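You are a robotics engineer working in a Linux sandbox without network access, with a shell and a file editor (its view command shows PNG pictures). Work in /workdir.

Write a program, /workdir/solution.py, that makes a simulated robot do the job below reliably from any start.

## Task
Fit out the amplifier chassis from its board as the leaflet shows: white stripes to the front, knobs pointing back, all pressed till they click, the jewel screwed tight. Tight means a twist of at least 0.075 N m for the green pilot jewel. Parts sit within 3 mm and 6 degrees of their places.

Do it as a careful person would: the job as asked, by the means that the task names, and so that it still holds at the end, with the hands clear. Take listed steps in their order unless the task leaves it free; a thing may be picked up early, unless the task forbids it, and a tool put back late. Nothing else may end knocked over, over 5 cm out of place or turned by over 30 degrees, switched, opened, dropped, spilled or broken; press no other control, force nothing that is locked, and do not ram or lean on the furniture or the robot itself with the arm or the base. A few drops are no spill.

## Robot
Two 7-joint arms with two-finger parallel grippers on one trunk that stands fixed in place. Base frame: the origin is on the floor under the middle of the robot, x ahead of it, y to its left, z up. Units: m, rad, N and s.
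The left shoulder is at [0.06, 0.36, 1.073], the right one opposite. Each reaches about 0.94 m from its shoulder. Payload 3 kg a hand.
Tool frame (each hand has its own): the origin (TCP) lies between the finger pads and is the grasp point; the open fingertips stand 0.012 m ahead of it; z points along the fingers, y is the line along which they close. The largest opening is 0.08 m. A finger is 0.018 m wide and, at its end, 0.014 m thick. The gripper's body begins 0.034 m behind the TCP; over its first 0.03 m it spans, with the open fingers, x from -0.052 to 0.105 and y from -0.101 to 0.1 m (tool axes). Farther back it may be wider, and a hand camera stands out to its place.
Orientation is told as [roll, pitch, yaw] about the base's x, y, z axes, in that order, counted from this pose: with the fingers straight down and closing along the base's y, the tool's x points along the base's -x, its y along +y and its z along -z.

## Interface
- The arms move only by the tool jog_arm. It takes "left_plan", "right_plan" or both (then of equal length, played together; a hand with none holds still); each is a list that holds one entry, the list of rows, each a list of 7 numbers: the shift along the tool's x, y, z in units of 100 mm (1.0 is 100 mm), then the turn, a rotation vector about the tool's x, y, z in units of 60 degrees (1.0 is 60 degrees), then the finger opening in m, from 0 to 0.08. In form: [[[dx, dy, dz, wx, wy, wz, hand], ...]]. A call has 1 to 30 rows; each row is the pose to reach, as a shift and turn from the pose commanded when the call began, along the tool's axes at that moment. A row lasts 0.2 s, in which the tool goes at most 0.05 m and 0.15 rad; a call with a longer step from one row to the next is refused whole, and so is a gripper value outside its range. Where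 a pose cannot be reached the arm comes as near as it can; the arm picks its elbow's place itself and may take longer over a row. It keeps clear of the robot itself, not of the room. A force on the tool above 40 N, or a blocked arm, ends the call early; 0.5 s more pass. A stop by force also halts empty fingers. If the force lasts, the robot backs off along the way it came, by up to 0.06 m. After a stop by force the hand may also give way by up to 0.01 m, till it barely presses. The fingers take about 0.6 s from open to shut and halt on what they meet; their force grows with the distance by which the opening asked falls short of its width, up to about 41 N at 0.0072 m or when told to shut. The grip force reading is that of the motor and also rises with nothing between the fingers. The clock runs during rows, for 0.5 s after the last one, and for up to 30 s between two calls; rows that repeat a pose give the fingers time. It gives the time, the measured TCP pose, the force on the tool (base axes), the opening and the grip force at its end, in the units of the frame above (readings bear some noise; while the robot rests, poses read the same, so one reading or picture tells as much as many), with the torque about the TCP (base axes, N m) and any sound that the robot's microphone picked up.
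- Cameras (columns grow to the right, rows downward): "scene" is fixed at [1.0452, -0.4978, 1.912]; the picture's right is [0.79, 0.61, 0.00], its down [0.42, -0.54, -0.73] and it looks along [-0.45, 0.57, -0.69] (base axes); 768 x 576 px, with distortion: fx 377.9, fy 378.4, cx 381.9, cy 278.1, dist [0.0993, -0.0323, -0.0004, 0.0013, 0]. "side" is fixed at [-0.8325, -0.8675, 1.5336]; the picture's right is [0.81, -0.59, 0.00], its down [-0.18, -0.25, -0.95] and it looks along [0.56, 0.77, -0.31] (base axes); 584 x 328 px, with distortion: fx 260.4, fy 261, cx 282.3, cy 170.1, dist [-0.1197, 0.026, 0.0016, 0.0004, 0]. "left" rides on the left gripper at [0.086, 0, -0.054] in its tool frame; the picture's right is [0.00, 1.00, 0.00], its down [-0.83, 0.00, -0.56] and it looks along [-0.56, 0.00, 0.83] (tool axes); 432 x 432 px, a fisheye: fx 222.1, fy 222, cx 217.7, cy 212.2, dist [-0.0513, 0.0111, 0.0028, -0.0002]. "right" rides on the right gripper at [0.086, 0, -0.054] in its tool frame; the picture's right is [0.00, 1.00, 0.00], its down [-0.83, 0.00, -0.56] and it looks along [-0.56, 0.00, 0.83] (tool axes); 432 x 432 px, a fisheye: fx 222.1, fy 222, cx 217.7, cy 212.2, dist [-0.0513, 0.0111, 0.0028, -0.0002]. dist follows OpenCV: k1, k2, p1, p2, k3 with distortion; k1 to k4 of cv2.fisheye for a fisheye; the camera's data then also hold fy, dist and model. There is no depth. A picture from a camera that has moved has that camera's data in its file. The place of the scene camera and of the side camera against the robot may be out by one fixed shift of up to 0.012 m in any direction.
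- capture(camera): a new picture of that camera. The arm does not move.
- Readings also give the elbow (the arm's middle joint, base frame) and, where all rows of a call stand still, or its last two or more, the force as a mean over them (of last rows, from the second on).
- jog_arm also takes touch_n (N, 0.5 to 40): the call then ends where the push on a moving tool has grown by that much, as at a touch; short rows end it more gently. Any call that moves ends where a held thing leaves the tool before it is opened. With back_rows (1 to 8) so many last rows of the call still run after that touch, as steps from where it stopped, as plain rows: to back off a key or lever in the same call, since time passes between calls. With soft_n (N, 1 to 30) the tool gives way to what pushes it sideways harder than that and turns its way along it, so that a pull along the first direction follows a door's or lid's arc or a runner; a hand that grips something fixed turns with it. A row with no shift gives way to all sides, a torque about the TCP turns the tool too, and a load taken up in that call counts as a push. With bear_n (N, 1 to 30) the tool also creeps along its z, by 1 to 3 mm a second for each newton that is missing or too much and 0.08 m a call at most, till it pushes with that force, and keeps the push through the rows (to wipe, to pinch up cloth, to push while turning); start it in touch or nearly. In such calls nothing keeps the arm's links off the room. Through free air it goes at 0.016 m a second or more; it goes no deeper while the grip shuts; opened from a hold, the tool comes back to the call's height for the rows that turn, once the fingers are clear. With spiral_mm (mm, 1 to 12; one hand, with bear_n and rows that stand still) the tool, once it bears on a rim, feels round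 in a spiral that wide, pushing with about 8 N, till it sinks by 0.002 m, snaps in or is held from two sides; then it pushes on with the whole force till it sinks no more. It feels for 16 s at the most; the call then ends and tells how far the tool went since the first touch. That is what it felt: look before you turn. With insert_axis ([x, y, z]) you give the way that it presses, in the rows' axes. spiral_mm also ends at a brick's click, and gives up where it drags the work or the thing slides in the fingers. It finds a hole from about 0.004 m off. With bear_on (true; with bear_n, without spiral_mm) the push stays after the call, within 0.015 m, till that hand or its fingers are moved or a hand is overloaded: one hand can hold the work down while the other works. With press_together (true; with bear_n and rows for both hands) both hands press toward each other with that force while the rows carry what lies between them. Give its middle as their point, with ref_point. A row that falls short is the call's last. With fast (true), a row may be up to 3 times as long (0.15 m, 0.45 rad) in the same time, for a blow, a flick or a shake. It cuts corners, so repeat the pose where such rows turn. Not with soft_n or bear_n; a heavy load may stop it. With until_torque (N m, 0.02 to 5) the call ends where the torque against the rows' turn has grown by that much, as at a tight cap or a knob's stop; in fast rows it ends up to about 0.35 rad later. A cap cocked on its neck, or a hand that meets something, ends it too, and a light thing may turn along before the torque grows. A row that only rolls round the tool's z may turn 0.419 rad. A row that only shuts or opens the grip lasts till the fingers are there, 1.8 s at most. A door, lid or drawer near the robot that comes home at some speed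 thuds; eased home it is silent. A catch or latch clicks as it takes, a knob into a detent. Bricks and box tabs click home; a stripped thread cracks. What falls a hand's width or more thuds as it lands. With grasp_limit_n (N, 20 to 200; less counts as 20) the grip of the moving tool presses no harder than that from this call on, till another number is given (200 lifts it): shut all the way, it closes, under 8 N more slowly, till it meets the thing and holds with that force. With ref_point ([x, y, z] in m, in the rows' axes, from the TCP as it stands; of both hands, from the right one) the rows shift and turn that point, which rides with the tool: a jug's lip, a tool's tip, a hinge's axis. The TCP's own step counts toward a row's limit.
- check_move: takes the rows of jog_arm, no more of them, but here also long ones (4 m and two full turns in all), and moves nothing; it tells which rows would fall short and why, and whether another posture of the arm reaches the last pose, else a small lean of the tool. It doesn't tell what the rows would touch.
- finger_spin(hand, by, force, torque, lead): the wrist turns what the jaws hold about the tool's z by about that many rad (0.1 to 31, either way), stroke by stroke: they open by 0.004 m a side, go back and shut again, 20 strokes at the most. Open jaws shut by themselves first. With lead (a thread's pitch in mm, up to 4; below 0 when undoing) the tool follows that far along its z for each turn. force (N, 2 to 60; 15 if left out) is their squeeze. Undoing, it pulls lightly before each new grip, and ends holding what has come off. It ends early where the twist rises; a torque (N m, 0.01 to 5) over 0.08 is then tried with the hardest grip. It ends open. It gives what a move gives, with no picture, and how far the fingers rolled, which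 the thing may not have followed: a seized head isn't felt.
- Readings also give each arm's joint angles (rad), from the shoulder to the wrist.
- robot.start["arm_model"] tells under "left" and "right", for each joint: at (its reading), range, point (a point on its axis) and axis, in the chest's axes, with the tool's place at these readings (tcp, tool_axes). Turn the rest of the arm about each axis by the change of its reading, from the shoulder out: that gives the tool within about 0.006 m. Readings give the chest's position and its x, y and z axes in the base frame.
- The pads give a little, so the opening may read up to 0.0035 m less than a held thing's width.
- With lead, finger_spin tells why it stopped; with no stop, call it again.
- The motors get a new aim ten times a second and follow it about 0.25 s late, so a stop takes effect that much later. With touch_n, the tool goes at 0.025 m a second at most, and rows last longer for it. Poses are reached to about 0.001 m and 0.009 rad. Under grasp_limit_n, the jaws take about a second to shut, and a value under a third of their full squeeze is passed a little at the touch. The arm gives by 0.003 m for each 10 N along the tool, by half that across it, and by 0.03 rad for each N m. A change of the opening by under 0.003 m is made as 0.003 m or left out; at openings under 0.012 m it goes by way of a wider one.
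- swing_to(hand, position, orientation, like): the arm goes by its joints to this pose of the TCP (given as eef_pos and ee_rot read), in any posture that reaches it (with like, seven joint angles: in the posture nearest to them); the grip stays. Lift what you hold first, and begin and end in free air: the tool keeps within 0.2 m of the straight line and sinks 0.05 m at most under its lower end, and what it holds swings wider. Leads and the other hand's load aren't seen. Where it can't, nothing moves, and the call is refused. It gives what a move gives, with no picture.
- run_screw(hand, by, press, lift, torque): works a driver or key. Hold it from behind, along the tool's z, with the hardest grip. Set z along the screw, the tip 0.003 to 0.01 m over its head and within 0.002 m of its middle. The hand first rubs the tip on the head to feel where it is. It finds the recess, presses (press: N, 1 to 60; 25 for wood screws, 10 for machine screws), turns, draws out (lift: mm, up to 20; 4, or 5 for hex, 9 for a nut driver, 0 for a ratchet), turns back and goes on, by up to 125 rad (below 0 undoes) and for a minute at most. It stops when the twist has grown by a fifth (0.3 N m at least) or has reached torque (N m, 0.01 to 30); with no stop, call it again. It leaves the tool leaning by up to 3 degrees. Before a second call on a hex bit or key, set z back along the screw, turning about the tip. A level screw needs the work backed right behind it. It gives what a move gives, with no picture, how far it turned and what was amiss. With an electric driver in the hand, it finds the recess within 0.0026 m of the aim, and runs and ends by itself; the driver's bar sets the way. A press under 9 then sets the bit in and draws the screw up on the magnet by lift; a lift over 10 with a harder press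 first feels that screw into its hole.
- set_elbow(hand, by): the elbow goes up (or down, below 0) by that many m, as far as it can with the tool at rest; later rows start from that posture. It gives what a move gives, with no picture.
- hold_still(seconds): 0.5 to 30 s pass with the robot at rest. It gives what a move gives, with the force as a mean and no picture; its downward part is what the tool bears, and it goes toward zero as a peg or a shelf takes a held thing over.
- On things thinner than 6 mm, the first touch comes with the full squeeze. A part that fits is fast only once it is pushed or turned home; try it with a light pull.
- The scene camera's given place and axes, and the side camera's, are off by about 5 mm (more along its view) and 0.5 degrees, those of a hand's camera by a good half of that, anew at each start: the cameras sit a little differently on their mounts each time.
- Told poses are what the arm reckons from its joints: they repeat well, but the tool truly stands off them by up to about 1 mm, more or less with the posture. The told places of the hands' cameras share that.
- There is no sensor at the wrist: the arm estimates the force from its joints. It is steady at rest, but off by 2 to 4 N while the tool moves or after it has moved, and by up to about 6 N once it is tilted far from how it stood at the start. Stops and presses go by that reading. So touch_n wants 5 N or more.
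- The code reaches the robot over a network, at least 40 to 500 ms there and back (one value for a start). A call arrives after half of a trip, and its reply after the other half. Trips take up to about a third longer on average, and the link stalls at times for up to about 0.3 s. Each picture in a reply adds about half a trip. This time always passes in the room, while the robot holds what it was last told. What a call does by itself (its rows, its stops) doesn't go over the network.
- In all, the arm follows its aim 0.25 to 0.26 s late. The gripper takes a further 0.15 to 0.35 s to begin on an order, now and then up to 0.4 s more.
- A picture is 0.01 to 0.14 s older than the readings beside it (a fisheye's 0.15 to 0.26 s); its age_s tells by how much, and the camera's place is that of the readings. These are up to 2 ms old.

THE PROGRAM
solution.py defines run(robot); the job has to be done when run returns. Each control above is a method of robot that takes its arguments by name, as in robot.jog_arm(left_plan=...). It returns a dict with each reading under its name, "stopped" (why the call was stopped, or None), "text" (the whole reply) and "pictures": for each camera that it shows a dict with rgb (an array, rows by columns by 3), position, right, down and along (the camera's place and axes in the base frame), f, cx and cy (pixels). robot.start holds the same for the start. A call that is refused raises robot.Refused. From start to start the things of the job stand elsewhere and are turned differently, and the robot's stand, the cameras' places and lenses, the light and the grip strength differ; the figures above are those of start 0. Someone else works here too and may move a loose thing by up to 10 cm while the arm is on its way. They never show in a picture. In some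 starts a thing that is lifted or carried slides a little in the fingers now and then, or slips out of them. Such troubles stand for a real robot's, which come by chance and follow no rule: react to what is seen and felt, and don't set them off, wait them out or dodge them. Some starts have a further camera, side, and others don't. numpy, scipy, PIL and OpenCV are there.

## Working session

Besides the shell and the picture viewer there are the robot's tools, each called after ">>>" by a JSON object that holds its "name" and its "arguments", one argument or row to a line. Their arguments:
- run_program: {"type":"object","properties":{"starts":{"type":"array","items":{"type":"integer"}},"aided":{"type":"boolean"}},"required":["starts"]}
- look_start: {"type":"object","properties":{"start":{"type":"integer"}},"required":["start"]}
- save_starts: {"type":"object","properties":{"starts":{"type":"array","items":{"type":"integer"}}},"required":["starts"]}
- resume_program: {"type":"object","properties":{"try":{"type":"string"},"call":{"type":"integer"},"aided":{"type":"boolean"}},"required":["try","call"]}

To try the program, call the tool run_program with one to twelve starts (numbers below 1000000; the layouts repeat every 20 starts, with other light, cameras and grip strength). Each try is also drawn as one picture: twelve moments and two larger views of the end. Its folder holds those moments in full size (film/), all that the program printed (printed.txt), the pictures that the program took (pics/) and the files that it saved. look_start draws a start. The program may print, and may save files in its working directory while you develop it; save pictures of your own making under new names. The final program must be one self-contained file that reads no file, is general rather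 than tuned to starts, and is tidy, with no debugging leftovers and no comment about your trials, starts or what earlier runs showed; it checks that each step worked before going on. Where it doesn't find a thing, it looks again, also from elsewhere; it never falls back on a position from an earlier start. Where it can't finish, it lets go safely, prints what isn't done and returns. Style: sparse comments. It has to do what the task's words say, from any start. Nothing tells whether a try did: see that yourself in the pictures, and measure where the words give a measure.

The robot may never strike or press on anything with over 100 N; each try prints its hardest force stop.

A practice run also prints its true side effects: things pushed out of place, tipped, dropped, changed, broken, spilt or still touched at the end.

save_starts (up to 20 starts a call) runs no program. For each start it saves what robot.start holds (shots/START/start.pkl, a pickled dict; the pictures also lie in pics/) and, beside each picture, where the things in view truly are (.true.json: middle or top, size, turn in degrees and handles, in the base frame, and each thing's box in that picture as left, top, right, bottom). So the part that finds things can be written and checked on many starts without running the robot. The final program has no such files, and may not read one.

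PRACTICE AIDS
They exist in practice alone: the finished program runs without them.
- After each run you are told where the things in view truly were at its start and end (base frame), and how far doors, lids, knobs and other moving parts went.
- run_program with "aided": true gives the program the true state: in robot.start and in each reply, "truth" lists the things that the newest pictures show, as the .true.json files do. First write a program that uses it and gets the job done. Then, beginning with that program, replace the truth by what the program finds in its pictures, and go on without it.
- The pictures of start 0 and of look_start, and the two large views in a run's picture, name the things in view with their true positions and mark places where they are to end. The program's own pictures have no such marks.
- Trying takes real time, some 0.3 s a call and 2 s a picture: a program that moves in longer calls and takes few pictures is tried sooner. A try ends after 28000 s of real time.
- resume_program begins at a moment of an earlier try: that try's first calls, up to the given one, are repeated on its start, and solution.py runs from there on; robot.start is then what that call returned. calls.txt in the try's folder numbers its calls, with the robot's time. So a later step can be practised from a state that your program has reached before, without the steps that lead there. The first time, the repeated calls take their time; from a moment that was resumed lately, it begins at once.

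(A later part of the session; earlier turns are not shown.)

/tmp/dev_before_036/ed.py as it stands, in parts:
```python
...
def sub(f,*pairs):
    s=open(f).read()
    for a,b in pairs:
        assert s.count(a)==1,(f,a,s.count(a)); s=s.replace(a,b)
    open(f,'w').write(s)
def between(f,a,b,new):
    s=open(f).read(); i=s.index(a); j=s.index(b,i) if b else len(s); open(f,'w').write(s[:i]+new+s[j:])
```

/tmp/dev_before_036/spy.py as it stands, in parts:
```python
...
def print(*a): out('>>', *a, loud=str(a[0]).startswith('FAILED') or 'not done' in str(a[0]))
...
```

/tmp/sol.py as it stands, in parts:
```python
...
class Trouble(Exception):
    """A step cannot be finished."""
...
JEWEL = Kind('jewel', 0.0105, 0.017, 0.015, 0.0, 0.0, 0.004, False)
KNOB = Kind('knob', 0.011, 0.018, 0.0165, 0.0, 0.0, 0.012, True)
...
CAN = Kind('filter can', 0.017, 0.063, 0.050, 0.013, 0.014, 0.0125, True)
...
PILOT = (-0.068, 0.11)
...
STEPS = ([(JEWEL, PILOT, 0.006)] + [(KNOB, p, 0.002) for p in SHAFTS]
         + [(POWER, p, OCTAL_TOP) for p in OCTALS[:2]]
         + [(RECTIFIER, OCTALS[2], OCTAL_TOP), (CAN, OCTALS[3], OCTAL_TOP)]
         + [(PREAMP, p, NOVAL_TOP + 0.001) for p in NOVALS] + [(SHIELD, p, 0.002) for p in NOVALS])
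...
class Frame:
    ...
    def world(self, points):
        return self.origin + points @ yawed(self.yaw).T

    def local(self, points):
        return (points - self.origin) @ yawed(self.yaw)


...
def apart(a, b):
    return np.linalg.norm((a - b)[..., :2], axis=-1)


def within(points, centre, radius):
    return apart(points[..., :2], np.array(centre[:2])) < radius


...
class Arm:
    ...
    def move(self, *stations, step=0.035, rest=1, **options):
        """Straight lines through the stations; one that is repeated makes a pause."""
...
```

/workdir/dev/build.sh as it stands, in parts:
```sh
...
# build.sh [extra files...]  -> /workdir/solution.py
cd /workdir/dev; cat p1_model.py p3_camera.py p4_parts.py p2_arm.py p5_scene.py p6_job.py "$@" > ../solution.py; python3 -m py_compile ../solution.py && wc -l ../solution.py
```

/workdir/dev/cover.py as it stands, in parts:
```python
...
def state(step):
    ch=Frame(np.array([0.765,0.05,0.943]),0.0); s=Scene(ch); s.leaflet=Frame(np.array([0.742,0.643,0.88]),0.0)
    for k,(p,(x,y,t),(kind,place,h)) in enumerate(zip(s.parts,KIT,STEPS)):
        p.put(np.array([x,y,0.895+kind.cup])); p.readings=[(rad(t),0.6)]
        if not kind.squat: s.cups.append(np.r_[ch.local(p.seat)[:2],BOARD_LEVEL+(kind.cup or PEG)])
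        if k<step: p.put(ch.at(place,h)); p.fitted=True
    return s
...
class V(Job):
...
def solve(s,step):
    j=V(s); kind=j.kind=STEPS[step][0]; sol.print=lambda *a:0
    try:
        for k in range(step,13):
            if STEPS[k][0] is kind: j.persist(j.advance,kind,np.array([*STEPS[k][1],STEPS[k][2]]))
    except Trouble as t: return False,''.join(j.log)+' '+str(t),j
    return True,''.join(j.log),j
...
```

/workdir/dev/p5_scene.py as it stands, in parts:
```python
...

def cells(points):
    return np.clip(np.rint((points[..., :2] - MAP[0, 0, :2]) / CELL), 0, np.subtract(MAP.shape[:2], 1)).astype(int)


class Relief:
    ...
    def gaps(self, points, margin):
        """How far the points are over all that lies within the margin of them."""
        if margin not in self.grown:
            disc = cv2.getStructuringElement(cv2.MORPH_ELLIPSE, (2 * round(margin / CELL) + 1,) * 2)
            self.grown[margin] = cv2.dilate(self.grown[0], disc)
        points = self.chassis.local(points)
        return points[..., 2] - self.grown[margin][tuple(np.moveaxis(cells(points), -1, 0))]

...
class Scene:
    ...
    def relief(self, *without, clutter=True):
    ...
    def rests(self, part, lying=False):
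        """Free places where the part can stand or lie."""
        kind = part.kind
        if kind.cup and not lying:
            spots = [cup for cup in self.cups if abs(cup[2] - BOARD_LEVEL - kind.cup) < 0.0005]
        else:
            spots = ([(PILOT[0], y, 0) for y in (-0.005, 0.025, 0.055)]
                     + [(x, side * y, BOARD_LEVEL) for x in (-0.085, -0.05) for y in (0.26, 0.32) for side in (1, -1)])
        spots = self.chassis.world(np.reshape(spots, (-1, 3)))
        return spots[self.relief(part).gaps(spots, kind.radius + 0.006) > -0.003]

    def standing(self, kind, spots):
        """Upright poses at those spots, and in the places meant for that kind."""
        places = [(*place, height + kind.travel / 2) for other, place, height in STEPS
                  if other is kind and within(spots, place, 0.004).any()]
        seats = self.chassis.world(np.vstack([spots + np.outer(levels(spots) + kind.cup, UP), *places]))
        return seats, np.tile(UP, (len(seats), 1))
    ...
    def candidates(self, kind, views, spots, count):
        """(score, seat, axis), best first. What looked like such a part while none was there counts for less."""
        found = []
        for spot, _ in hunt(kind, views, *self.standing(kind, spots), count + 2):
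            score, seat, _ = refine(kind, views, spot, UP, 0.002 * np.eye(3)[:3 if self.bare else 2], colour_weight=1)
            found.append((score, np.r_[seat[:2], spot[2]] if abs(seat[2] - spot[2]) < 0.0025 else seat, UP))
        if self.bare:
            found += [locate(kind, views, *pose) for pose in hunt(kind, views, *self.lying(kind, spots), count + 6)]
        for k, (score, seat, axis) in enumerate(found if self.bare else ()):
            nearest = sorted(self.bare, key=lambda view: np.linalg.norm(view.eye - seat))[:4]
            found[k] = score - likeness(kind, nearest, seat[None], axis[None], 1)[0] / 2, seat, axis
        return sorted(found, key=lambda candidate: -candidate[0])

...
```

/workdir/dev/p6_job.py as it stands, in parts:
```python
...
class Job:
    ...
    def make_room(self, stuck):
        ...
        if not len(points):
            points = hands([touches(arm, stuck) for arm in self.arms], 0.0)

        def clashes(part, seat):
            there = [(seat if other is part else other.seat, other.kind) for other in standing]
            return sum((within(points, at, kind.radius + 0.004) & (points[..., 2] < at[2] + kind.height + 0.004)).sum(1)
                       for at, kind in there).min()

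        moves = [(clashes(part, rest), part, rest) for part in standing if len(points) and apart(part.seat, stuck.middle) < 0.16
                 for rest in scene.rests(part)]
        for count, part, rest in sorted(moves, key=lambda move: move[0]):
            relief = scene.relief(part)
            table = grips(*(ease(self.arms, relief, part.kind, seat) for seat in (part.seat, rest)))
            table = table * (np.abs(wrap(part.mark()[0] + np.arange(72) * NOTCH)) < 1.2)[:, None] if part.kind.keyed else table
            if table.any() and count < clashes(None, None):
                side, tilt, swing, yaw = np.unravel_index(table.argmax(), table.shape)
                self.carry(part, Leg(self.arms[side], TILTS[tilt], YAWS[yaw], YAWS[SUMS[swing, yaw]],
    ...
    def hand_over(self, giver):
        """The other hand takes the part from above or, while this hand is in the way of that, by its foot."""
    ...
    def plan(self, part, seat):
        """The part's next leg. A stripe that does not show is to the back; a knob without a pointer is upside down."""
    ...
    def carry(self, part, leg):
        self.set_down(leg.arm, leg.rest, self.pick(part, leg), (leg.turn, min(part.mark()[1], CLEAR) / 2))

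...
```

```bash
cd /workdir/dev; cat cover.py drops.py spy.py mock.py h.py ed.py
```

```text
"""planning-only chains of remedies on made-up or recorded stuck states"""
import sys; sys.path.insert(0,'/workdir/dev')
from h import *
import sol
from multiprocessing import Pool
KIT=[(.68,-.225,0),(.68,.29,40),(.68,.365,-25),(.825,.29,15),(.825,.365,-20),(.75,.29,-30),(.75,.365,25)]+[(x,y,0) for x in(.825,.75) for y in(-.172,-.227,-.282)]
def state(step):
    ch=Frame(np.array([0.765,0.05,0.943]),0.0); s=Scene(ch); s.leaflet=Frame(np.array([0.742,0.643,0.88]),0.0)
    for k,(p,(x,y,t),(kind,place,h)) in enumerate(zip(s.parts,KIT,STEPS)):
        p.put(np.array([x,y,0.895+kind.cup])); p.readings=[(rad(t),0.6)]
        if not kind.squat: s.cups.append(np.r_[ch.local(p.seat)[:2],BOARD_LEVEL+(kind.cup or PEG)])
        if k<step: p.put(ch.at(place,h)); p.fitted=True
    return s
class Done(Exception): pass
class VArm(Arm):
    def __init__(s,side): Arm.__init__(s,Stub(START),side); s.w=0.08; s.on=None
    width=property(lambda s:getattr(s,'w',0.08))
    def measured(s): return s.pose if hasattr(s,'pose') else Arm.measured(s)
    def play(s,poses,**o):
        if 'bear_n' in o: s.job.dragged(poses[-1]-s.pose)
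        s.pose=poses[-1]; return True
    def lower(s,goal): s.pose=shifted(goal,0.006*UP)
    def jaws(s,o): s.opening=o; s.w=o or s.job.span
    def holds(s,k): return True
    def look(s): return None
START=pickle.load(open('/workdir/shots/0/start.pkl','rb'))
class V(Job):
    def __init__(j,s):
        j.arms=[VArm('left'),VArm('right')]; j.scene=s; j.stops=j.redone=0; j.log=[]
        for a in j.arms: a.job=j; a.pose=pose_at((.55,.3*a.sign,1.12))
    def go(j,arm,goal):
        st=j.scene.relief().route(arm,shifted(goal,j.scene.relief().rise(goal,PALM)*UP),arm.shape())
        if arm.reach(np.array(st)).min()<-0.002:
            j.scene.balks.append(goal); j.log.append('!'); raise Setback('reach')
        arm.pose=st[-1]
    def seek(j,w):
        for p in j.scene.strayed(): p.known=True
    def face(j,p): p.readings=[(0.3,0.6)]; return []
    def dragged(j,by): j.cur.seat=j.cur.seat+0.8*by[:3]
    def drag(j,p):
        j.cur=p; r=Job.drag(j,p); j.log+=['D']*r; return r
    def lift(j,p,least):
        p.views=[0]*4; r=Job.lift(j,p,least); j.log+=['L' if least>0.002 else 'l']*r; return r
    def take(j,arm,part,pose,lead):
        j.span=2*part.kind.radius; arm.jaws(0.0); arm.load=Load.held_at(pose,part,part.seat,part.axis); arm.source=None; part.known=False; arm.pose=shifted(pose,0.025*UP); j.grip=pose
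    def hand_over(j,g):
        r=Job.hand_over(j,g); j.log+=['H']*r; return r
    def set_down(j,arm,seat,yaw,mark=(0.0,0.0),lean=0.0):
        part=arm.load.part; home=arm.load.pose_for(seat,yaw,lean); j.travel(arm,shifted(home,(part.kind.pins+0.024)*UP)); s,a=arm.load.at(home)
        part.put(*((seat,UP*np.sign(a[2])) if abs(a[2])>0.6 else (s,unit(a*[1,1,0])))); part.readings=[mark]; arm.load=None; arm.jaws(part.kind.opening); arm.pose=shifted(home,0.05*UP)
        j.log.append('_' if part.lies else 'S')
    def carry(j,part,leg):
        part.put(leg.rest); part.readings=[(leg.turn,0.6)]; j.log.append('c' if part.kind is j.kind else 'R')
    def fit(j,part,leg,seat):
        part.put(j.scene.chassis.world(seat)); part.fitted=True; j.log.append('F'); return True
def solve(s,step):
    j=V(s); kind=j.kind=STEPS[step][0]; sol.print=lambda *a:0
    try:
        for k in range(step,13):
            if STEPS[k][0] is kind: j.persist(j.advance,kind,np.array([*STEPS[k][1],STEPS[k][2]]))
    except Trouble as t: return False,''.join(j.log)+' '+str(t),j
    return True,''.join(j.log),j
def moved(a):
    step,which,x,y=a; s=state(step); p=s.parts[which]; p.seat=np.array([x,y,0.895])
    if s.relief(p).gaps(p.seat,p.kind.radius+0.003)<-0.001 or not inside(s.chassis.local(p.seat),BOARD[0],np.array(BOARD[1])-0.011): return None
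    return solve(s,step)[:2]
def fallen(step,seed):
    rng=np.random.default_rng(seed); s=state(step); p=s.parts[step]; c=s.chassis.local(p.seat)[:2]; p.known=False; rel=s.relief(); goal=np.array(STEPS[step][1])
    while True:
        spot=np.r_[c+unit(goal-c)*rng.uniform(-0.02,0.05)+rng.normal(0,0.035,2),0][None]; seats,axes=s.lying(p.kind,spot); k=rng.integers(len(seats))
        if abs(axes[k,2])<0.3 and rel.gaps(outline(p.kind,seats[k],axes[k],-0.002),0).min()>-0.002 and (seats[k]+axes[k]*p.kind.height/2)[2]<0.9+p.kind.radius+0.012*(rng.random()<0.25):
            p.put(seats[k],axes[k]); return s,p
def one(a):
    s,p=fallen(*a); txt=f'{a} {p.kind.name} mid {(p.middle*1000).round()} {p.axis.round(1)}'; t0=time.time(); ok,log,_=solve(s,a[0]); return ok,f'{txt} {log} {time.time()-t0:.0f}s'
def recorded(f):
    s,_=restore(f); step=next(k for k,(kind,place,h) in enumerate(STEPS) if kind.name==RECS[f] and not any(p.fitted and p.kind is kind and apart(p.seat,s.chassis.at(place))<0.01 for p in s.parts))
    for p in s.parts:
        if not p.known: p.seat=None
    txt=' '.join(f'{p.kind.name} {(p.middle*1000).round()} {p.axis.round(1)}' for p in s.parts if p.known and not p.upright)
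    ok,log,_=solve(s,step); return f'{f[14:17]}_{f[23:25]}/{f[-6:-3]} {RECS[f]}: {txt} -> {log}'
import re
RECS={}
for f in sorted(glob.glob('/workdir/runs/03[5-9]_start*/log.txt')+glob.glob('/workdir/runs/0[4-9]*_start*/log.txt')):
    for n,k in re.findall(r'make_room #(\d+).*no\n.*FAILED there is no way to move the (.*)',open(f).read()): RECS[f[:-7]+f'u{int(n):03d}.pk']=k
if __name__=='__main__':
    pool=Pool(2)
    if sys.argv[1]=='moved':
        step,which=int(sys.argv[2]),int(sys.argv[3]); x0,y0=KIT[which][:2]; xs,ys=np.arange(0.655,0.785,0.012),y0+np.arange(-8,9)*0.012
        cases=[(step,which,x,y) for x in xs for y in ys if np.hypot(x-x0,y-y0)<0.102]; res=dict(zip(cases,pool.map(moved,cases,1)))
        print('    ',*(f'{y*1000:6.0f}' for y in ys))
        for x in xs: print(f'{x*1000:4.0f}',*(f"{'' if not r else r[1].replace('F','').replace('c','')[:6] or '.' if r[0] else 'XX':>6}" for r in (res.get((step,which,x,y)) for y in ys)))
    elif sys.argv[1]=='rec': print('\n'.join(pool.map(recorded,[f for f in RECS if len(sys.argv)<3 or f[14:17] in sys.argv[2:]],1)))
    else:
        res=pool.map(one,[(int(st),k) for st in sys.argv[2].split(',') for k in range(int(sys.argv[3]))],1)
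        for ok,t in res:
            if not ok or len(sys.argv)>4: print(t)
        print(sum(r[0] for r in res),'of',len(res))


CHANCE, REACH = 0.75, 0.15
def run(robot):
    job = Job(Spy(robot))
    def body():
        rng = np.random.default_rng(S.seed); armed = [False]
        def chance(kind):
            if armed[0] and S.tag == 'pick':
                armed[0] = False; return rng.uniform(0.005, REACH)
        S.chance = chance
        job.persist(job.survey)
        for kind, place, height in STEPS:
            armed[0] = rng.random() < CHANCE; out('STEP', kind.name, armed[0])
            try: job.persist(job.advance, kind, np.array([*place, height])); print('fitted', kind.name)
            except Trouble as t:
                print('FAILED', t); job.stops = 0; job.let_go()
        job.persist(job.stand_clear)
    guarded(job, body)


# ======== dev wrapper
import pickle, time, traceback, functools
np.set_printoptions(precision=1, suppress=True, linewidth=200)
NAMES = {JEWEL: 'green pilot jewel', KNOB: 'oxblood pointer knob', POWER: 'tall power valve', RECTIFIER: 'brown-based rectifier valve',
         CAN: 'blue filter can', PREAMP: 'small preamp valve', SHIELD: 'valve shield'}
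LOG = open('log.txt', 'w'); _print = print
class S: loud = 0; t = 0; n = 0; truth = []; job = None; depth = 0; tag = ''; lifts = 0; keep = True; seed = 0; drop = None; chance = staticmethod(lambda kind: None)
def out(*a, loud=False):
    line = f'{S.t:6.1f} ' + '  ' * S.depth + ' '.join(map(str, a)); _print(line, file=LOG, flush=True)
    if loud and S.loud < 2: S.loud += 1; _print(' '.join(line.split())[:120])
def print(*a): out('>>', *a, loud=str(a[0]).startswith('FAILED') or 'not done' in str(a[0]))
def P(p): return f"{np.array(p[:3])*1000}{np.degrees(p[3:]).round().astype(int) if len(p) > 3 else ''}"
def true_of(kind, near):
    ts = [t for t in S.truth if t['name'] == NAMES[kind]]
    return min(ts, key=lambda t: np.linalg.norm(np.array(t['centre']) - near), default=None)
def versus(kind, seat, axis, turn=None):
    mid = seat + axis * (kind.height - kind.pins) / 2; t = true_of(kind, mid)
    if not t: return '(no truth)'
    return f"err {(mid - t['centre']) * 1000} truth yaw {t.get('yaw', 0) + 90:.0f} tilt {t.get('tilt')}" + ('' if turn is None else f' est {np.degrees(turn[0]):.1f} w {turn[1]:.2f}')
def inject(robot, k):
    side, left, opening = S.drop; rows = k.get(side + '_plan', [None])[0]
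    if rows is None or rows[0][6] > 0 or 'touch_n' in k or 'bear_n' in k:
        if rows is not None and S.tag != 'take': S.drop = None
        return robot.jog_arm(**k)
    rows = np.array(rows); path = np.cumsum(np.linalg.norm(np.diff(rows[:, :3], axis=0, prepend=0), axis=1)) / 10
    if path[-1] < left: S.drop = side, left - path[-1], opening; return robot.jog_arm(**k)
    i = int(np.argmax(path >= left)); rows = rows[np.minimum(np.arange(min(i + 2, 30)), min(i + 1, len(rows) - 1))]; rows[i:, 6] = opening; S.drop = None
    r = robot.jog_arm(**{side + '_plan': [rows.tolist()]}); out('DROP at', P(r[side + '_eef_pos']), r.get('heard'))
    r = robot.jog_arm(**{side + '_plan': [[[0.0] * 7]]}); r['stopped'] = 'the held thing left the tool'; return r
class Spy:
    def __init__(s, robot): s.r = robot; s.start = robot.start; s.Refused = robot.Refused; s.last = robot.start
    def __getattr__(s, name):
        def call(**k):
            r = inject(s.r, k) if name == 'jog_arm' and S.drop else getattr(s.r, name)(**k)
            if name == 'capture':
                S.n += 1; S.truth = r.get('truth', [])
                if S.keep: pickle.dump({**s.last, **r, 'tag': S.tag}, open(f'v{S.n:03d}.pkl', 'wb'))
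                return r
            S.t = r.get('time', S.t); s.last = r
            extra = [l[:75] for l in r['text'].split('\n') if not l.startswith(('time', 'left_', 'right_', 'chest', 'left joints', 'right joints', 'stops so far'))]
            opts = {a: b for a, b in k.items() if not a.endswith('plan') and a not in ('insert_axis', 'hand', 'lead')}
            side = k.get('hand') or ('left' if 'left_plan' in k else 'right')
            if extra or 'bear_n' in opts:
                bad = any(w in r['text'] for w in ('limit', 'blocked', 'out of reach', 'short', 'thud', 'crack'))
                out('.', side[0], opts, P(r[side + '_eef_pos']), r[side + '_wrist_force'], r[side + '_width'], *extra, '!!' * bad)
            return r
        return call
def wrapped(cls, name, before=None, after=None):
    f = getattr(cls, name)
    @functools.wraps(f)
    def g(*a, **k):
        if before: out(name, before(*a, **k))
        S.depth += 1; old, S.tag = S.tag, name; t0 = time.process_time()
        try: r = f(*a, **k)
        finally: S.depth -= 1; S.tag = old
        if after:
            text = after(r, *a, **k)
            if text: out(f'{name} #{S.n} ({time.process_time() - t0:.0f}s)', text)
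        return r
    setattr(cls, name, g)
def chassis_err(scene):
    t = [t for t in S.truth if t['name'] == 'amplifier chassis']
    return f"chassis {P(scene.chassis.origin)} {np.degrees(scene.chassis.yaw):.2f}" + (f" truth {np.array(t[0]['centre']) * 1000 + [1.5, 0, -11]} {t[0]['yaw'] + 90}" if t else '')
def dump(scene, name):
    pickle.dump((scene.chassis.origin, scene.chassis.yaw, scene.leaflet and (scene.leaflet.origin, scene.leaflet.yaw), scene.cups, scene.marks[7:],
                 [(p.kind.name, p.seat, p.axis, p.known, p.fitted, p.readings) for p in scene.parts], [(a.camera.mount, a.camera.grey) for a in S.job.arms]), open(name, 'wb'))
_put = Part.put
def put(self, seat, axis=UP, views=()):
    _put(self, seat, axis, views)
    if S.tag in ('search', 'lift'): out('found', self.kind.name, P(seat), axis.round(2).tolist() if axis[2] < 1 else '', versus(self.kind, seat, axis))
Part.put = put
wrapped(Job, 'find_chassis', after=lambda r, j: chassis_err(j.scene) + f' leaflet {j.scene.leaflet and P(j.scene.leaflet.origin)}')
wrapped(Job, 'calibrate', after=lambda r, j, *a: chassis_err(j.scene))
wrapped(Job, 'place_leaflet', after=lambda r, j, v: f'{j.scene.leaflet and P([*j.scene.leaflet.origin, j.scene.leaflet.yaw])}')
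wrapped(Job, 'look_round', after=lambda r, j, *a, **k: ' '.join(P(v.eye) for v in r))
wrapped(Scene, 'search', before=lambda s, *a, **k: dump(s, f's{S.n:03d}.pk') or [p.kind.name for p in s.parts if not p.known], after=lambda r, s, *a, **k: f'missing {[p.kind.name for p in s.parts if not p.known]} doubtful {[(round(x, 2), P(s.chassis.at(c))) for x, c in r]}')
wrapped(Scene, 'check', after=lambda r, s, v: s.strayed() and f'strayed {[(p.kind.name, versus(p.kind, p.seat, p.axis)) for p in s.strayed()]}')
wrapped(Job, 'plan', after=lambda l, j, p, s: f'{p.kind.name} {P(p.seat)} ' + (f"{l.arm.side} take/put/tilt/turn {np.degrees([l.take, l.put, l.tilt, l.turn]).round()} rest {None if l.rest is None else P(l.rest)}" if l else 'NONE') + f' mark {np.degrees(p.mark()[0]):.0f} {p.mark()[1]:.2f}')
wrapped(Job, 'take', before=lambda j, a, p, pose, lead: f'{p.kind.name} #{S.n} {P(pose)} ' + versus(p.kind, p.seat, p.axis, p.mark() if p.kind.keyed else None))
wrapped(Job, 'inspect', after=lambda r, j, a, *x, **k: f'tilt {np.degrees(a.load.tilt):.1f} grip {-a.load.seat @ a.load.axis * 1000:.1f} ' + versus(a.load.part.kind, *a.load.at(a.measured())))
wrapped(Job, 'bring', after=lambda r, j, *a: f'home {P(r)} ' + chassis_err(j.scene))
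wrapped(Job, 'confirm', after=lambda r, j, a, p: p.kind.name + ' ' + versus(p.kind, p.seat, UP, p.mark() if p.kind.keyed else None) + ('' if a.clicked or p.kind is JEWEL else ' !! NO CLICK'))
for n in ('lift', 'drag', 'make_room'): wrapped(Job, n, before=lambda j, p, **k: dump(j.scene, f'u{S.n:03d}.pk') or f'!! {p.kind.name} {P(p.seat)} {p.axis.round(2).tolist()} {k}', after=lambda r, *a, **k: not r and 'no')
wrapped(Job, 'way_out', after=lambda r, *a: 'none' if r is None else P(r))
for n in ('press_on_top', 'put_back'): wrapped(Job, n, before=lambda *a: '!!')
def held(j):
    a = next(a for a in j.arms if a.load); a.look(); return f'{a.side} tilt {np.degrees(a.load.tilt):.0f} grip {-a.load.seat @ a.load.axis * 1000:.1f} off {a.load.offset * 1000:.1f} ' + versus(a.load.part.kind, *a.load.at(a.measured()))
wrapped(Job, 'hand_over', before=lambda j, g: held(j), after=lambda r, j, g: held(j))
wrapped(Job, 'pick')
for n in ('set_down', 'stow'): wrapped(Job, n, before=lambda *a, **k: '')
_take = Job.take
def take(job, arm, part, pose, lead):
    _take(job, arm, part, pose, lead); S.lifts += 1; length = S.chance(part.kind)
    S.drop = length and (arm.side, length, 2 * part.kind.radius + 0.006)
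Job.take = take
def loose_truth(job):
    return [(t['name'].split()[-2][:5] + t['name'].split()[-1][:3], [round(1000 * c) for c in t['centre']], t['tilt'], round(t['yaw'])) for t in S.truth if t['name'] in NAMES.values() and t['tilt'] > 4]
wrapped(Job, 'seek', after=lambda r, j, k: loose_truth(j) and f'FALLEN {loose_truth(j)}')
def restored(job, blob):
    o, y, leaf, cups, marks, parts, cams = pickle.loads(blob); s = job.scene = Scene(Frame(o, y)); s.leaflet = leaf and Frame(*leaf); s.cups = cups; s.marks = socket_marks() + marks
    s.parts = [Part({k.name: k for k in NAMES}[n], *rest[:4], 0, rest[4]) for n, *rest in parts]
    for a, c in zip(job.arms, cams): a.camera = Camera(*c)
def guarded(job, body):
    S.job = job; S.seed = sum(int(p['rgb'].sum()) for p in job.arms[0].reply.get('pictures', {}).values())
    try: body()
    except Exception as e: out(repr(e) if isinstance(e, Trouble) else traceback.format_exc()[-700:]); _print(traceback.format_exc()[-200:])
    if job.scene: dump(job.scene, 'end.pk')
def run(robot):
    job = Job(Spy(robot)); guarded(job, job.run)
"""kinematic stand-in with stubbed perception, to catch plain errors before a real run"""
import pickle,numpy as np,sys,os,time
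os.makedirs('/tmp/mock',exist_ok=True); os.chdir('/tmp/mock'); sys.path.insert(0,'/workdir')
import solution as m
from solution import *
R=Rotation; D=FINGERS_DOWN
CH=Frame(np.array([0.765,0.05,0.943]),0.0)
KIT=[(JEWEL,.68,-.225,0),(KNOB,.68,.29,40),(KNOB,.68,.365,-25),(RECTIFIER,.75,.29,-30),(CAN,.75,.365,25),(POWER,.825,.29,15),(POWER,.825,.365,-20)]+[(k,x,y,0) for k,x in((PREAMP,.825),(SHIELD,.75)) for y in(-.172,-.227,-.282)]
class T:
    def __init__(s,k,x,y,t): s.kind=k; s.p=np.array([x,y,0.895+k.cup]); s.R=yawed(rad(t)); s.by=None; s.fit=False
    turn=property(lambda s:np.arctan2(s.R[1,0],s.R[0,0]))
W=[T(*k) for k in KIT]
def near(kind,seat): return min((t for t in W if t.kind is kind),key=lambda t:np.linalg.norm(t.p-seat))
m.spot_chassis=lambda v:(0.8,CH); m.spot_leaflet=lambda v,c:(0.9,Frame(np.array([0.737,0.646,0.88]),0.0))
m.sightings=lambda *a:[1,2,3]; m.adjust=lambda c,*a:(CH,[0.2]); m.balance=lambda *a:0; m.printed_marks=lambda *a:[]; m.drift=lambda *a:None
def refine(kind,views,seat,axis,*a,**k):
    t=near(kind,seat); return (1.0,t.p.copy(),t.R[:,2].copy()) if np.linalg.norm(t.p-seat)<0.01 else (0.1,seat,axis)
m.refine=refine; m.in_hand=lambda view,pose,load:load; m.locate=lambda kind,views,seat,axis:refine(kind,views,seat,axis)
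m.read_turn=lambda kind,v,seat,axis:(near(kind,seat).turn,0.1*(abs(near(kind,seat).turn)<1.7 or kind is KNOB))
def search(s,views,centre,half,least=0):
    for t in W:
        if inside(CH.local(t.p),centre,half) and not any(p.known and p.kind is t.kind and np.linalg.norm(p.seat-t.p)<0.01 for p in s.parts):
            for p in [p for p in s.parts if p.kind is t.kind and not p.known][:1]: p.put(t.p.copy(),t.R[:,2].copy(),views); s.read_mark(p,views)
    return []
Scene.search=search
class Robot:
    class Refused(Exception): pass
    def __init__(s,drop=None):
        s.start=pickle.load(open('/workdir/shots/0/start.pkl','rb')); s.r=dict(s.start); s.rows=0; s.spun=0; s.lifts=0; s.drop=drop
    def jog_arm(s,**k):
        r=dict(s.r); r.update(stopped=None,text='',heard=None); side='left' if 'left_plan' in k else 'right'
        rows=np.array(k[side+'_plan'][0]); assert 1<=len(rows)<=30; s.rows+=len(rows); prev=np.zeros(7)
        p0=np.array(r[side+'_eef_pos']); A0=R.from_euler('xyz',r[side+'_ee_rot']).as_matrix()@D
        for row in rows:
            assert np.linalg.norm(row[:3]-prev[:3])<=0.5,row
            assert (R.from_rotvec(prev[3:6]*np.pi/3).inv()*R.from_rotvec(row[3:6]*np.pi/3)).magnitude()<=0.15; prev=row
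            p=p0+A0@row[:3]/10; A=A0@R.from_rotvec(row[3:6]*np.pi/3).as_matrix(); w=row[6]; low=0
            for t in W:
                if w>0 and t.by and t.by[0]==side: t.by=None
                q=t.R.T@(p-t.p)
                if w==0 and r[side+'_width']>2*t.kind.radius and np.hypot(*q[:2])<0.008 and -0.003<q[2]<t.kind.height+0.003 and not (t.fit and t.kind is PREAMP):
                    t.by=(side,A.T@(t.p-p),A.T@t.R); s.lifts+=1; r[side+'_width']=2*t.kind.radius; s.z0=p[2]
                if t.by and t.by[0]==side:
                    t.p,t.R=p+A@t.by[1],A@t.by[2]; w=2*t.kind.radius
                    floor=levels(CH.local(t.p))+0.943+t.kind.cup; place=[h for kk,xy,h in STEPS if kk is t.kind and apart(CH.at(xy),t.p)<0.003]
                    if place: floor=0.943+place[0]
                    low=max(floor-t.p[2],0)*('touch_n' in k and t.R[2,2]>0.9); t.p[2]+=low
                    if low and place and k['touch_n']>20: r['heard']='snap'; t.fit=True; print('   snap',t.kind.name,np.degrees(t.turn).round(1),t.R[2,2].round(4))
                    if s.drop and s.lifts==s.drop[0] and p[2]>s.z0+0.01:
                        t.by=None; w=0; t.p=np.array(s.drop[1]); a=unit(np.array(s.drop[2],float)); t.R=R.align_vectors([a],[UP])[0].as_matrix(); s.drop=None; r['stopped']='left the tool'
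            if w==0 and 'touch_n' in k:
                under=[t for t in W if abs(t.R[2,2])<0.9 and apart(t.p+t.R[:,2]*t.kind.height/2,p)<0.05]
                tip=p+A@[0.009,0,0.012]
                low=max(under[0].p[2]+under[0].kind.radius-tip[2],0) if under else max(0.955-p[2],0); s.under=under
            if w==0 and 'bear_n' in k:
                for t in s.under: t.p=t.p+0.85*(p-r[side+'_eef_pos'])
            r[side+'_eef_pos']=list(p+low*UP); r[side+'_ee_rot']=list(R.from_matrix(A@D).as_euler('xyz')); r[side+'_width']=w
            if low: r['stopped']="on the row's line"
            if r['stopped']: break
        r['time']=s.rows*0.2; s.r=r; return r
    def capture(s,camera): return dict(pictures={camera:s.start['pictures'][camera]})
    def finger_spin(s,**k): s.spun+=k['by']; return {**s.r,'text':'rose' if s.spun>18.8 else '','stopped':None}
if __name__=='__main__':
    if hasattr(m,'S'): m.S.keep=False
    r=Robot(eval(sys.argv[1]) if len(sys.argv)>1 else None); m.run(r); print(r.rows,'rows',sum(t.fit for t in W),'clicked')
import pickle,glob,os,sys,time
src=''.join(open(f'/workdir/dev/{n}.py').read() for n in ('p1_model','p3_camera','p4_parts','p2_arm','p5_scene','p6_job'))
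open('/tmp/sol.py','w').write(src); sys.path.insert(0,'/tmp'); import sol as _m; globals().update({k:v for k,v in _m.__dict__.items() if not k.startswith('__')})
from PIL import Image
np.set_printoptions(precision=2,suppress=True,linewidth=160)
RUNS=[d for d in sorted(glob.glob('/workdir/runs/01[23]_start*')) if os.path.exists(d+'/s_right5.pkl')]
class Stub:
    def __init__(s,r): s.start=r
    def capture(s,camera): return s.start
def mk(r,side,cam):
    a=Arm(Stub(r),side); a.camera=cam; v=a.look(); v.pose,v.r,v.side=a.measured(),r,side; v.p=v.pose[:3]; v.R=tool_axes(v.pose)
    return v
def ld(f,cams):
    r=pickle.load(open(f,'rb')); side=list(r['pictures'])[0]
    return mk(r,side,cams[side])
def zero(): return {'left':Camera(),'right':Camera()}
def calib(d):
    o,y,m=pickle.load(open(d+'/calib.pk','rb')); cams={s:Camera(m[s]) for s in m}; ch=Frame(o,y)
    sv=[ld(f'{d}/s_{s}{k}.pkl',cams) for s in m for k in range(6)]
    balance([v for v in sv if v.p[2]<1.1],ch)
    return ch,cams,sv
def tile(ims,cols,out='/tmp/m.png'):
    ims=[np.clip(i,0,255).astype(np.uint8) for i in ims]; ims=[np.dstack([i]*3) if i.ndim==2 else i for i in ims]
    h=max(i.shape[0] for i in ims); w=max(i.shape[1] for i in ims); M=np.zeros((h*((len(ims)+cols-1)//cols),w*cols,3),np.uint8)
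    for k,i in enumerate(ims): M[(k//cols)*h:(k//cols)*h+i.shape[0],(k%cols)*w:(k%cols)*w+i.shape[1]]=i
    Image.fromarray(M).save(out)
NAMES = {JEWEL: 'green pilot jewel', KNOB: 'oxblood pointer knob', POWER: 'tall power valve', RECTIFIER: 'brown-based rectifier valve', CAN: 'blue filter can', PREAMP: 'small preamp valve', SHIELD: 'valve shield'}
KINDS={n:k for k,n in NAMES.items()}; BYNAME={k.name:k for k in NAMES}
def true_parts(r):
    return [(KINDS[t['name']],np.array([*t['centre'][:2],t['foot_top_z'][1]-KINDS[t['name']].height]),wrap(rad(t['yaw']+90)),t['tilt']) for t in r['truth'] if t['name'] in KINDS]
def restore(f):
    o,y,leaf,cups,marks,parts,cams=pickle.load(open(f,'rb')); s=Scene(Frame(o,y)); s.leaflet=leaf and Frame(*leaf); s.cups=cups; s.marks=socket_marks()+marks
    s.parts=[Part(BYNAME[n],*rest[:4],0,rest[4]) for n,*rest in parts]
    return s,{'left':Camera(*cams[0]),'right':Camera(*cams[1])}
def arms0():
    r=pickle.load(open('/workdir/shots/0/start.pkl','rb')); return [Arm(Stub(r),s) for s in ('left','right')]
def overlay(k,v,seat,axis,size=110,zoom=3):
    fl,ri,_=skin(k); to=v.eye-seat; up=to@axis; fr=unit(to-up*axis); out=to@fr; sd=np.cross(axis,fr)
    P=[]
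    for r,h,sg,n0,n1,_ in fl.T:
        c=(r-n1*(up-h)/n0)/out
        if abs(c)<1: P.append(seat+h*axis+r*(c*fr+sg*np.sqrt(1-c*c)*sd))
    for r,h,a,b0,b1,n0,n1 in ri.T:
        if max(b0*(out*np.cos(a)-r)+b1*(up-h),n0*(out*np.cos(a)-r)+n1*(up-h))>0: P.append(seat+h*axis+r*(np.cos(a)*fr+np.sin(a)*sd))
    uv=v.project(np.array(P)); c=uv.mean(0); size=max(size,1.15*np.ptp(uv,axis=0).max()); z=330/size
    M=np.array([[-z,0,165+z*c[0]],[0,-z,165+z*c[1]]]); im=cv2.warpAffine(np.clip(v.rgb*1.3,0,255).astype(np.uint8),M,(330,330),flags=cv2.INTER_CUBIC)
    for p in uv: cv2.circle(im,tuple((M@[*p,1]).round().astype(int)),1,(255,0,0),-1)
    return im
import os; os.chdir('/workdir/dev')
def sub(f,*pairs):
    s=open(f).read()
    for a,b in pairs:
        assert s.count(a)==1,(f,a,s.count(a)); s=s.replace(a,b)
    open(f,'w').write(s)
def between(f,a,b,new):
    s=open(f).read(); i=s.index(a); j=s.index(b,i) if b else len(s); open(f,'w').write(s[:i]+new+s[j:])
```

```bash
cd /workdir/dev; cp -r /workdir/dev /tmp/dev_before_038; cat > /tmp/e1.py <<'EOF'
import sys; sys.path.insert(0,'/workdir/dev')
from ed import *
sub('p5_scene.py',
("if abs(seat[2] - spot[2]) < 0.0025 else seat","if abs(seat[2] - spot[2]) < 0.004 else seat"),
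("""        spots = self.chassis.world(np.reshape(spots, (-1, 3)))
        return spots[self.relief(part).gaps(spots, kind.radius + 0.006) > -0.003]

    def standing(self, kind, spots):
        \"\"\"Upright poses at those spots, and in the places meant for that kind.\"\"\"
        places = [(*place, height + kind.travel / 2) for other, place, height in STEPS
                  if other is kind and within(spots, place, 0.004).any()]
""","""        return self.free(part, spots)

    def free(self, part, spots):
        spots = self.chassis.world(np.reshape(spots, (-1, 3)))
        return spots[self.relief(part).gaps(spots, part.kind.radius + 0.006) > -0.003]

    def standing(self, kind, spots):
        \"\"\"Upright poses at those spots, and in the places meant for that kind.\"\"\"
        places = [place for place in halfway(kind) if within(spots, place, 0.004).any()]
"""),
("""def cells(points):""","""def halfway(kind):
    \"\"\"Where parts of that kind stand in their places before they are pressed home.\"\"\"
    return [(*place, height + kind.travel / 2) for other, place, height in STEPS if other is kind]


def cells(points):"""))
between('p6_job.py',"        moves = [(clashes(part, rest)","    def hand_over(",'''        near = [part for part in standing if len(points) and apart(part.seat, stuck.middle) < 0.16]
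        rests = [(part, rest) for part in near for rest in scene.rests(part)]
        sockets = [(part, rest) for part in near if part.kind.cup for rest in scene.free(part, halfway(part.kind))]
        for moves in (rests, sockets):
            for part, rest in sorted(moves, key=lambda move: clashes(*move) + 0.1 * apart(move[0].seat, move[1])):
                rest_in_sweep = stuck.kind is JEWEL and not part.kind.squat and within(scene.chassis.local(rest), PILOT, 0.135)
                leg = clashes(part, rest) < clashes(None, None) and not rest_in_sweep and self.plan(part, scene.chassis.local(rest))
                if leg:
                    self.carry(part, leg if leg.rest is not None else replace(leg, rest=rest))
                    return True
        return False

''')
EOF
python3 /tmp/e1.py; export OMP_NUM_THREADS=1 OPENBLAS_NUM_THREADS=1; time python3 cover.py moved 1 1
```

```text
        194    206    218    230    242    254    266    278    290    302    314    326    338    350    362    374    386
 655      .                                  .      .      .      .      .      .      .      .      .      .      .      .
 667                                         .      .      .      .      .      .      .      .                           D
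 679                                         .      .      .      .      .      .      .      D                            
 691                                         D      .      .      .      .      .      .      D                           D
 703                                         D      D      D      .      .      .      .      .      .      .      .      .
 715                                         D      D      D      D      D      D      D      .      .      .      D       
 727                                        RD     RD                          RD      D      R                            
 739                                       RDD                                        XX                                   
 751                                      RDDD                                        RR                                   
 763                                        RR                                        RR    RRR                            
 775                                        RR    RRD                          RR     RR                                   
real	3m12.378s
user	6m16.804s
sys	0m3.898s
```

```bash
cd /workdir/dev; export OMP_NUM_THREADS=1 OPENBLAS_NUM_THREADS=1; cat > /tmp/t1.py <<'EOF'
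import sys; sys.path.insert(0,'/workdir/dev')
from cover import *
for x,y in((.739,.338),(.735,.33),(.745,.328),(.79,.33),(.731,.33)):
    s=state(1); p=s.parts[1]; p.seat=np.array([x,y,0.895]); t0=time.time()
    ok,log,j=solve(s,1); print(x,y,ok,log,f'{time.time()-t0:.0f}s',[(q.kind.name,(q.seat*1000).round()) for q in s.parts[1:7] if not q.fitted])
EOF
python3 /tmp/t1.py
```

```text
0.739 0.338 True FRRF 12s [('power valve', array([816.,  90., 963.])), ('power valve', array([825., 365., 909.])), ('rectifier', array([750., 290., 909.])), ('filter can', array([747., 195., 963.]))]
0.735 0.33 True FRDF 10s [('power valve', array([825., 290., 909.])), ('power valve', array([825., 365., 909.])), ('rectifier', array([747., 125., 963.])), ('filter can', array([750., 365., 909.]))]
0.745 0.328 True FRDF 11s [('power valve', array([825., 290., 909.])), ('power valve', array([825., 365., 909.])), ('rectifier', array([747., 125., 963.])), ('filter can', array([750., 365., 909.]))]
0.79 0.33 True FRRDcF 16s [('power valve', array([816.,  90., 963.])), ('power valve', array([825., 365., 909.])), ('rectifier', array([747., 125., 963.])), ('filter can', array([750., 365., 909.]))]
0.731 0.33 True FRDF 10s [('power valve', array([825., 290., 909.])), ('power valve', array([825., 365., 909.])), ('rectifier', array([747., 125., 963.])), ('filter can', array([750., 365., 909.]))]
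```

```bash
cd /workdir/dev; export OMP_NUM_THREADS=1 OPENBLAS_NUM_THREADS=1; sed -i 's/for x,y in(.*):/for x,y in((.739,.326),):/' /tmp/t1.py; python3 /tmp/t1.py; (time python3 cover.py rec) 2>&1 | cut -c1-260
```

```text
0.739 0.326 False FRRRRRRRRRRRRRRRRRRRRRRRR too many tries failed 139s [('knob', array([739., 326., 895.])), ('power valve', array([825., 290., 909.])), ('power valve', array([750., 365., 909.])), ('rectifier', array([750., 290., 909.])), ('filter can', array([747., 195., 963.]))]
035_36/055 power valve: power valve [893. 328. 905.] [ 0.9  0.1 -0.3] -> ! there is no way to move the power valve
035_38/076 rectifier: rectifier [771.  67. 957.] [-0.5 -0.9  0. ] ->  there is no way to move the rectifier
035_38/109 preamp valve: rectifier [771.  68. 957.] [-0.5 -0.9  0. ] preamp valve [ 880. -265.  897.] [-0.3 -0.8  0.5] ->  there is no way to move the preamp valve
036_39/048 power valve: power valve [925. 345. 896.] [-0.  1.  0.] ->  there is no way to move the power valve
036_39/106 shield: power valve [924. 344. 896.] [-0.  1.  0.] shield [ 792. -157.  907.] [ 1.   0.3 -0. ] ->  there is no way to move the shield
036_40/085 preamp valve: preamp valve [ 780. -186.  906.] [0.3 0.9 0. ] -> Rl_LHHSF
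036_41/040 knob:  ->  there is no way to move the knob
036_41/112 preamp valve: preamp valve [ 773. -159.  906.] [-0. -1.  0.] -> DL!!!!!!!!!!!!!!!!!!!!!! too many tries failed
036_43/105 filter can: filter can [793. 287. 910.] [ 0.3 -0.9 -0. ] -> L_LHHSF
036_44/062 power valve: power valve [791. 318. 910.] [-0.  1.  0.] rectifier [717. 323. 910.] [-0.9 -0.5 -0.1] -> DL_LHHSF
036_46/033 knob:  -> DDF
036_46/047 power valve: power valve [831. 367. 923.] [ 0.2  1.  -0. ] -> Rl_LHHSF
036_46/127 preamp valve: power valve [831. 367. 923.] [ 0.2  1.  -0. ] preamp valve [ 793. -235.  905.] [-0.3  1.   0. ] -> DDL_LHSF
036_46/147 shield: power valve [830. 368. 923.] [ 0.2  1.  -0. ] preamp valve [ 794. -235.  905.] [-0.3  1.   0. ] shield [ 775. -157.  909.] [ 0.9 -0.5 -0. ] ->  there is no way to move the shield

real	1m23.761s
user	2m36.352s
sys	0m7.655s
```

```bash
cd /workdir/dev; export OMP_NUM_THREADS=1 OPENBLAS_NUM_THREADS=1; cat > /tmp/t2.py <<'EOF'
import sys; sys.path.insert(0,'/workdir/dev')
from cover import *
import builtins
op=V.plan
def plan(j,p,seat):
    l=op(j,p,seat)
    if p.kind is not KNOB: builtins.print('plan',p.kind.name,(p.seat*1000).round(),'->',(j.scene.chassis.world(seat)*1000).round(),l and (l.rest if l.rest is None else (l.rest*1000).round()), bool(l))
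    if len(j.log)>7: raise Trouble('x')
    return l
V.plan=plan
s=state(1); p=s.parts[1]; p.seat=np.array([.739,.326,0.895]); print(solve(s,1)[:2])
EOF
python3 /tmp/t2.py
```

```text
plan filter can [750. 365. 909.] -> [747. 195. 963.] None True
plan power valve [825. 365. 909.] -> [816.  90. 963.] [750. 365. 909.] True
plan power valve [750. 365. 909.] -> [825. 365. 909.] None True
plan power valve [825. 365. 909.] -> [816.  90. 963.] [750. 365. 909.] True
plan power valve [750. 365. 909.] -> [825. 365. 909.] None True
plan power valve [825. 365. 909.] -> [816.  90. 963.] [750. 365. 909.] True
plan power valve [750. 365. 909.] -> [825. 365. 909.] None True
(False, 'FRRRRRRR x')
```

```bash
cd /workdir/dev; export OMP_NUM_THREADS=1 OPENBLAS_NUM_THREADS=1; cat > /tmp/e2.py <<'EOF'
import sys; sys.path.insert(0,'/workdir/dev')
from ed import *
between('p6_job.py',"        near = [part for part in standing","    def hand_over(",'''        def helps(part, rest):
            swept = stuck.kind is JEWEL and not part.kind.squat and within(scene.chassis.local(rest), PILOT, 0.135)
            return clashes(part, rest) < clashes(None, None) and not swept

        near = [part for part in standing if len(points) and apart(part.seat, stuck.middle) < 0.16]
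        rests = [(part, rest) for part in near for rest in scene.rests(part)]
        sockets = [(part, rest) for part in near if part.kind.cup for rest in scene.free(part, halfway(part.kind))]
        return any(helps(*move) and self.set_aside(*move) for moves in (rests, sockets)
                   for move in sorted(moves, key=lambda move: (move[0].kind is CAN, clashes(*move), apart(move[0].seat, move[1]))))

    def set_aside(self, part, rest):
        for _ in range(3):
            leg = self.plan(part, self.scene.chassis.local(rest))
            if leg:
                self.carry(part, replace(leg, rest=rest) if leg.rest is None else leg)
            if not leg or leg.rest is None:
                break
        return bool(leg)

''')
EOF
python3 /tmp/e2.py; sed -i 's/for x,y in(.*):/for x,y in((.739,.326),(.739,.338),(.751,.326),(.763,.338),(.775,.266),(.79,.33)):/' /tmp/t1.py; python3 /tmp/t1.py; (time python3 cover.py moved 0 0) 2>&1
```

```text
0.739 0.326 True FRDF 11s [('power valve', array([825., 290., 909.])), ('power valve', array([825., 365., 909.])), ('rectifier', array([747., 125., 963.])), ('filter can', array([750., 365., 909.]))]
0.739 0.338 True FRRRRRRF 18s [('power valve', array([816.,  90., 963.])), ('power valve', array([816.,  20., 963.])), ('rectifier', array([750., 290., 909.])), ('filter can', array([825., 290., 909.]))]
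0.751 0.326 True FRRcF 14s [('power valve', array([816.,  90., 963.])), ('power valve', array([825., 365., 909.])), ('rectifier', array([747., 125., 963.])), ('filter can', array([750., 365., 909.]))]
0.763 0.338 True FRRRRDF 20s [('power valve', array([825., 290., 909.])), ('power valve', array([816.,  90., 963.])), ('rectifier', array([747., 125., 963.])), ('filter can', array([825., 365., 909.]))]
0.775 0.266 True FRRDF 15s [('power valve', array([816.,  90., 963.])), ('power valve', array([825., 365., 909.])), ('rectifier', array([747., 125., 963.])), ('filter can', array([750., 365., 909.]))]
0.79 0.33 True FRRDcF 15s [('power valve', array([816.,  90., 963.])), ('power valve', array([825., 365., 909.])), ('rectifier', array([747., 125., 963.])), ('filter can', array([750., 365., 909.]))]
       -321   -309   -297   -285   -273   -261   -249   -237   -225   -213   -201   -189   -177   -165   -153   -141   -129
 655                    .      .      .      .      .      .      .      .      .      .      .      .      .              
 667                    .      .      .      .      .      .      .      .      .      .      .      .      D              
 679                    .      .      .      .      .      .      .      .      .      .      .      D      D              
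 691                    .      .      .      .      .      .      .      .      .      .      .      D      D              
 703                    .      .      .      .      .      .      .      .      D      D      D      D      D              
 715                    .      .      .      .      .      .      D      D      D      D      D      D      D              
 727                                         D      D                           D      D                   RD              
 739                                                                           RD                                          
 751                                                                                                                       
 763                                                                         RRDD                                          
 775                                     RRDLS     RD     RD          RRRR     XX    RDD                                   

real	2m15.023s
user	4m9.004s
sys	0m7.347s
```

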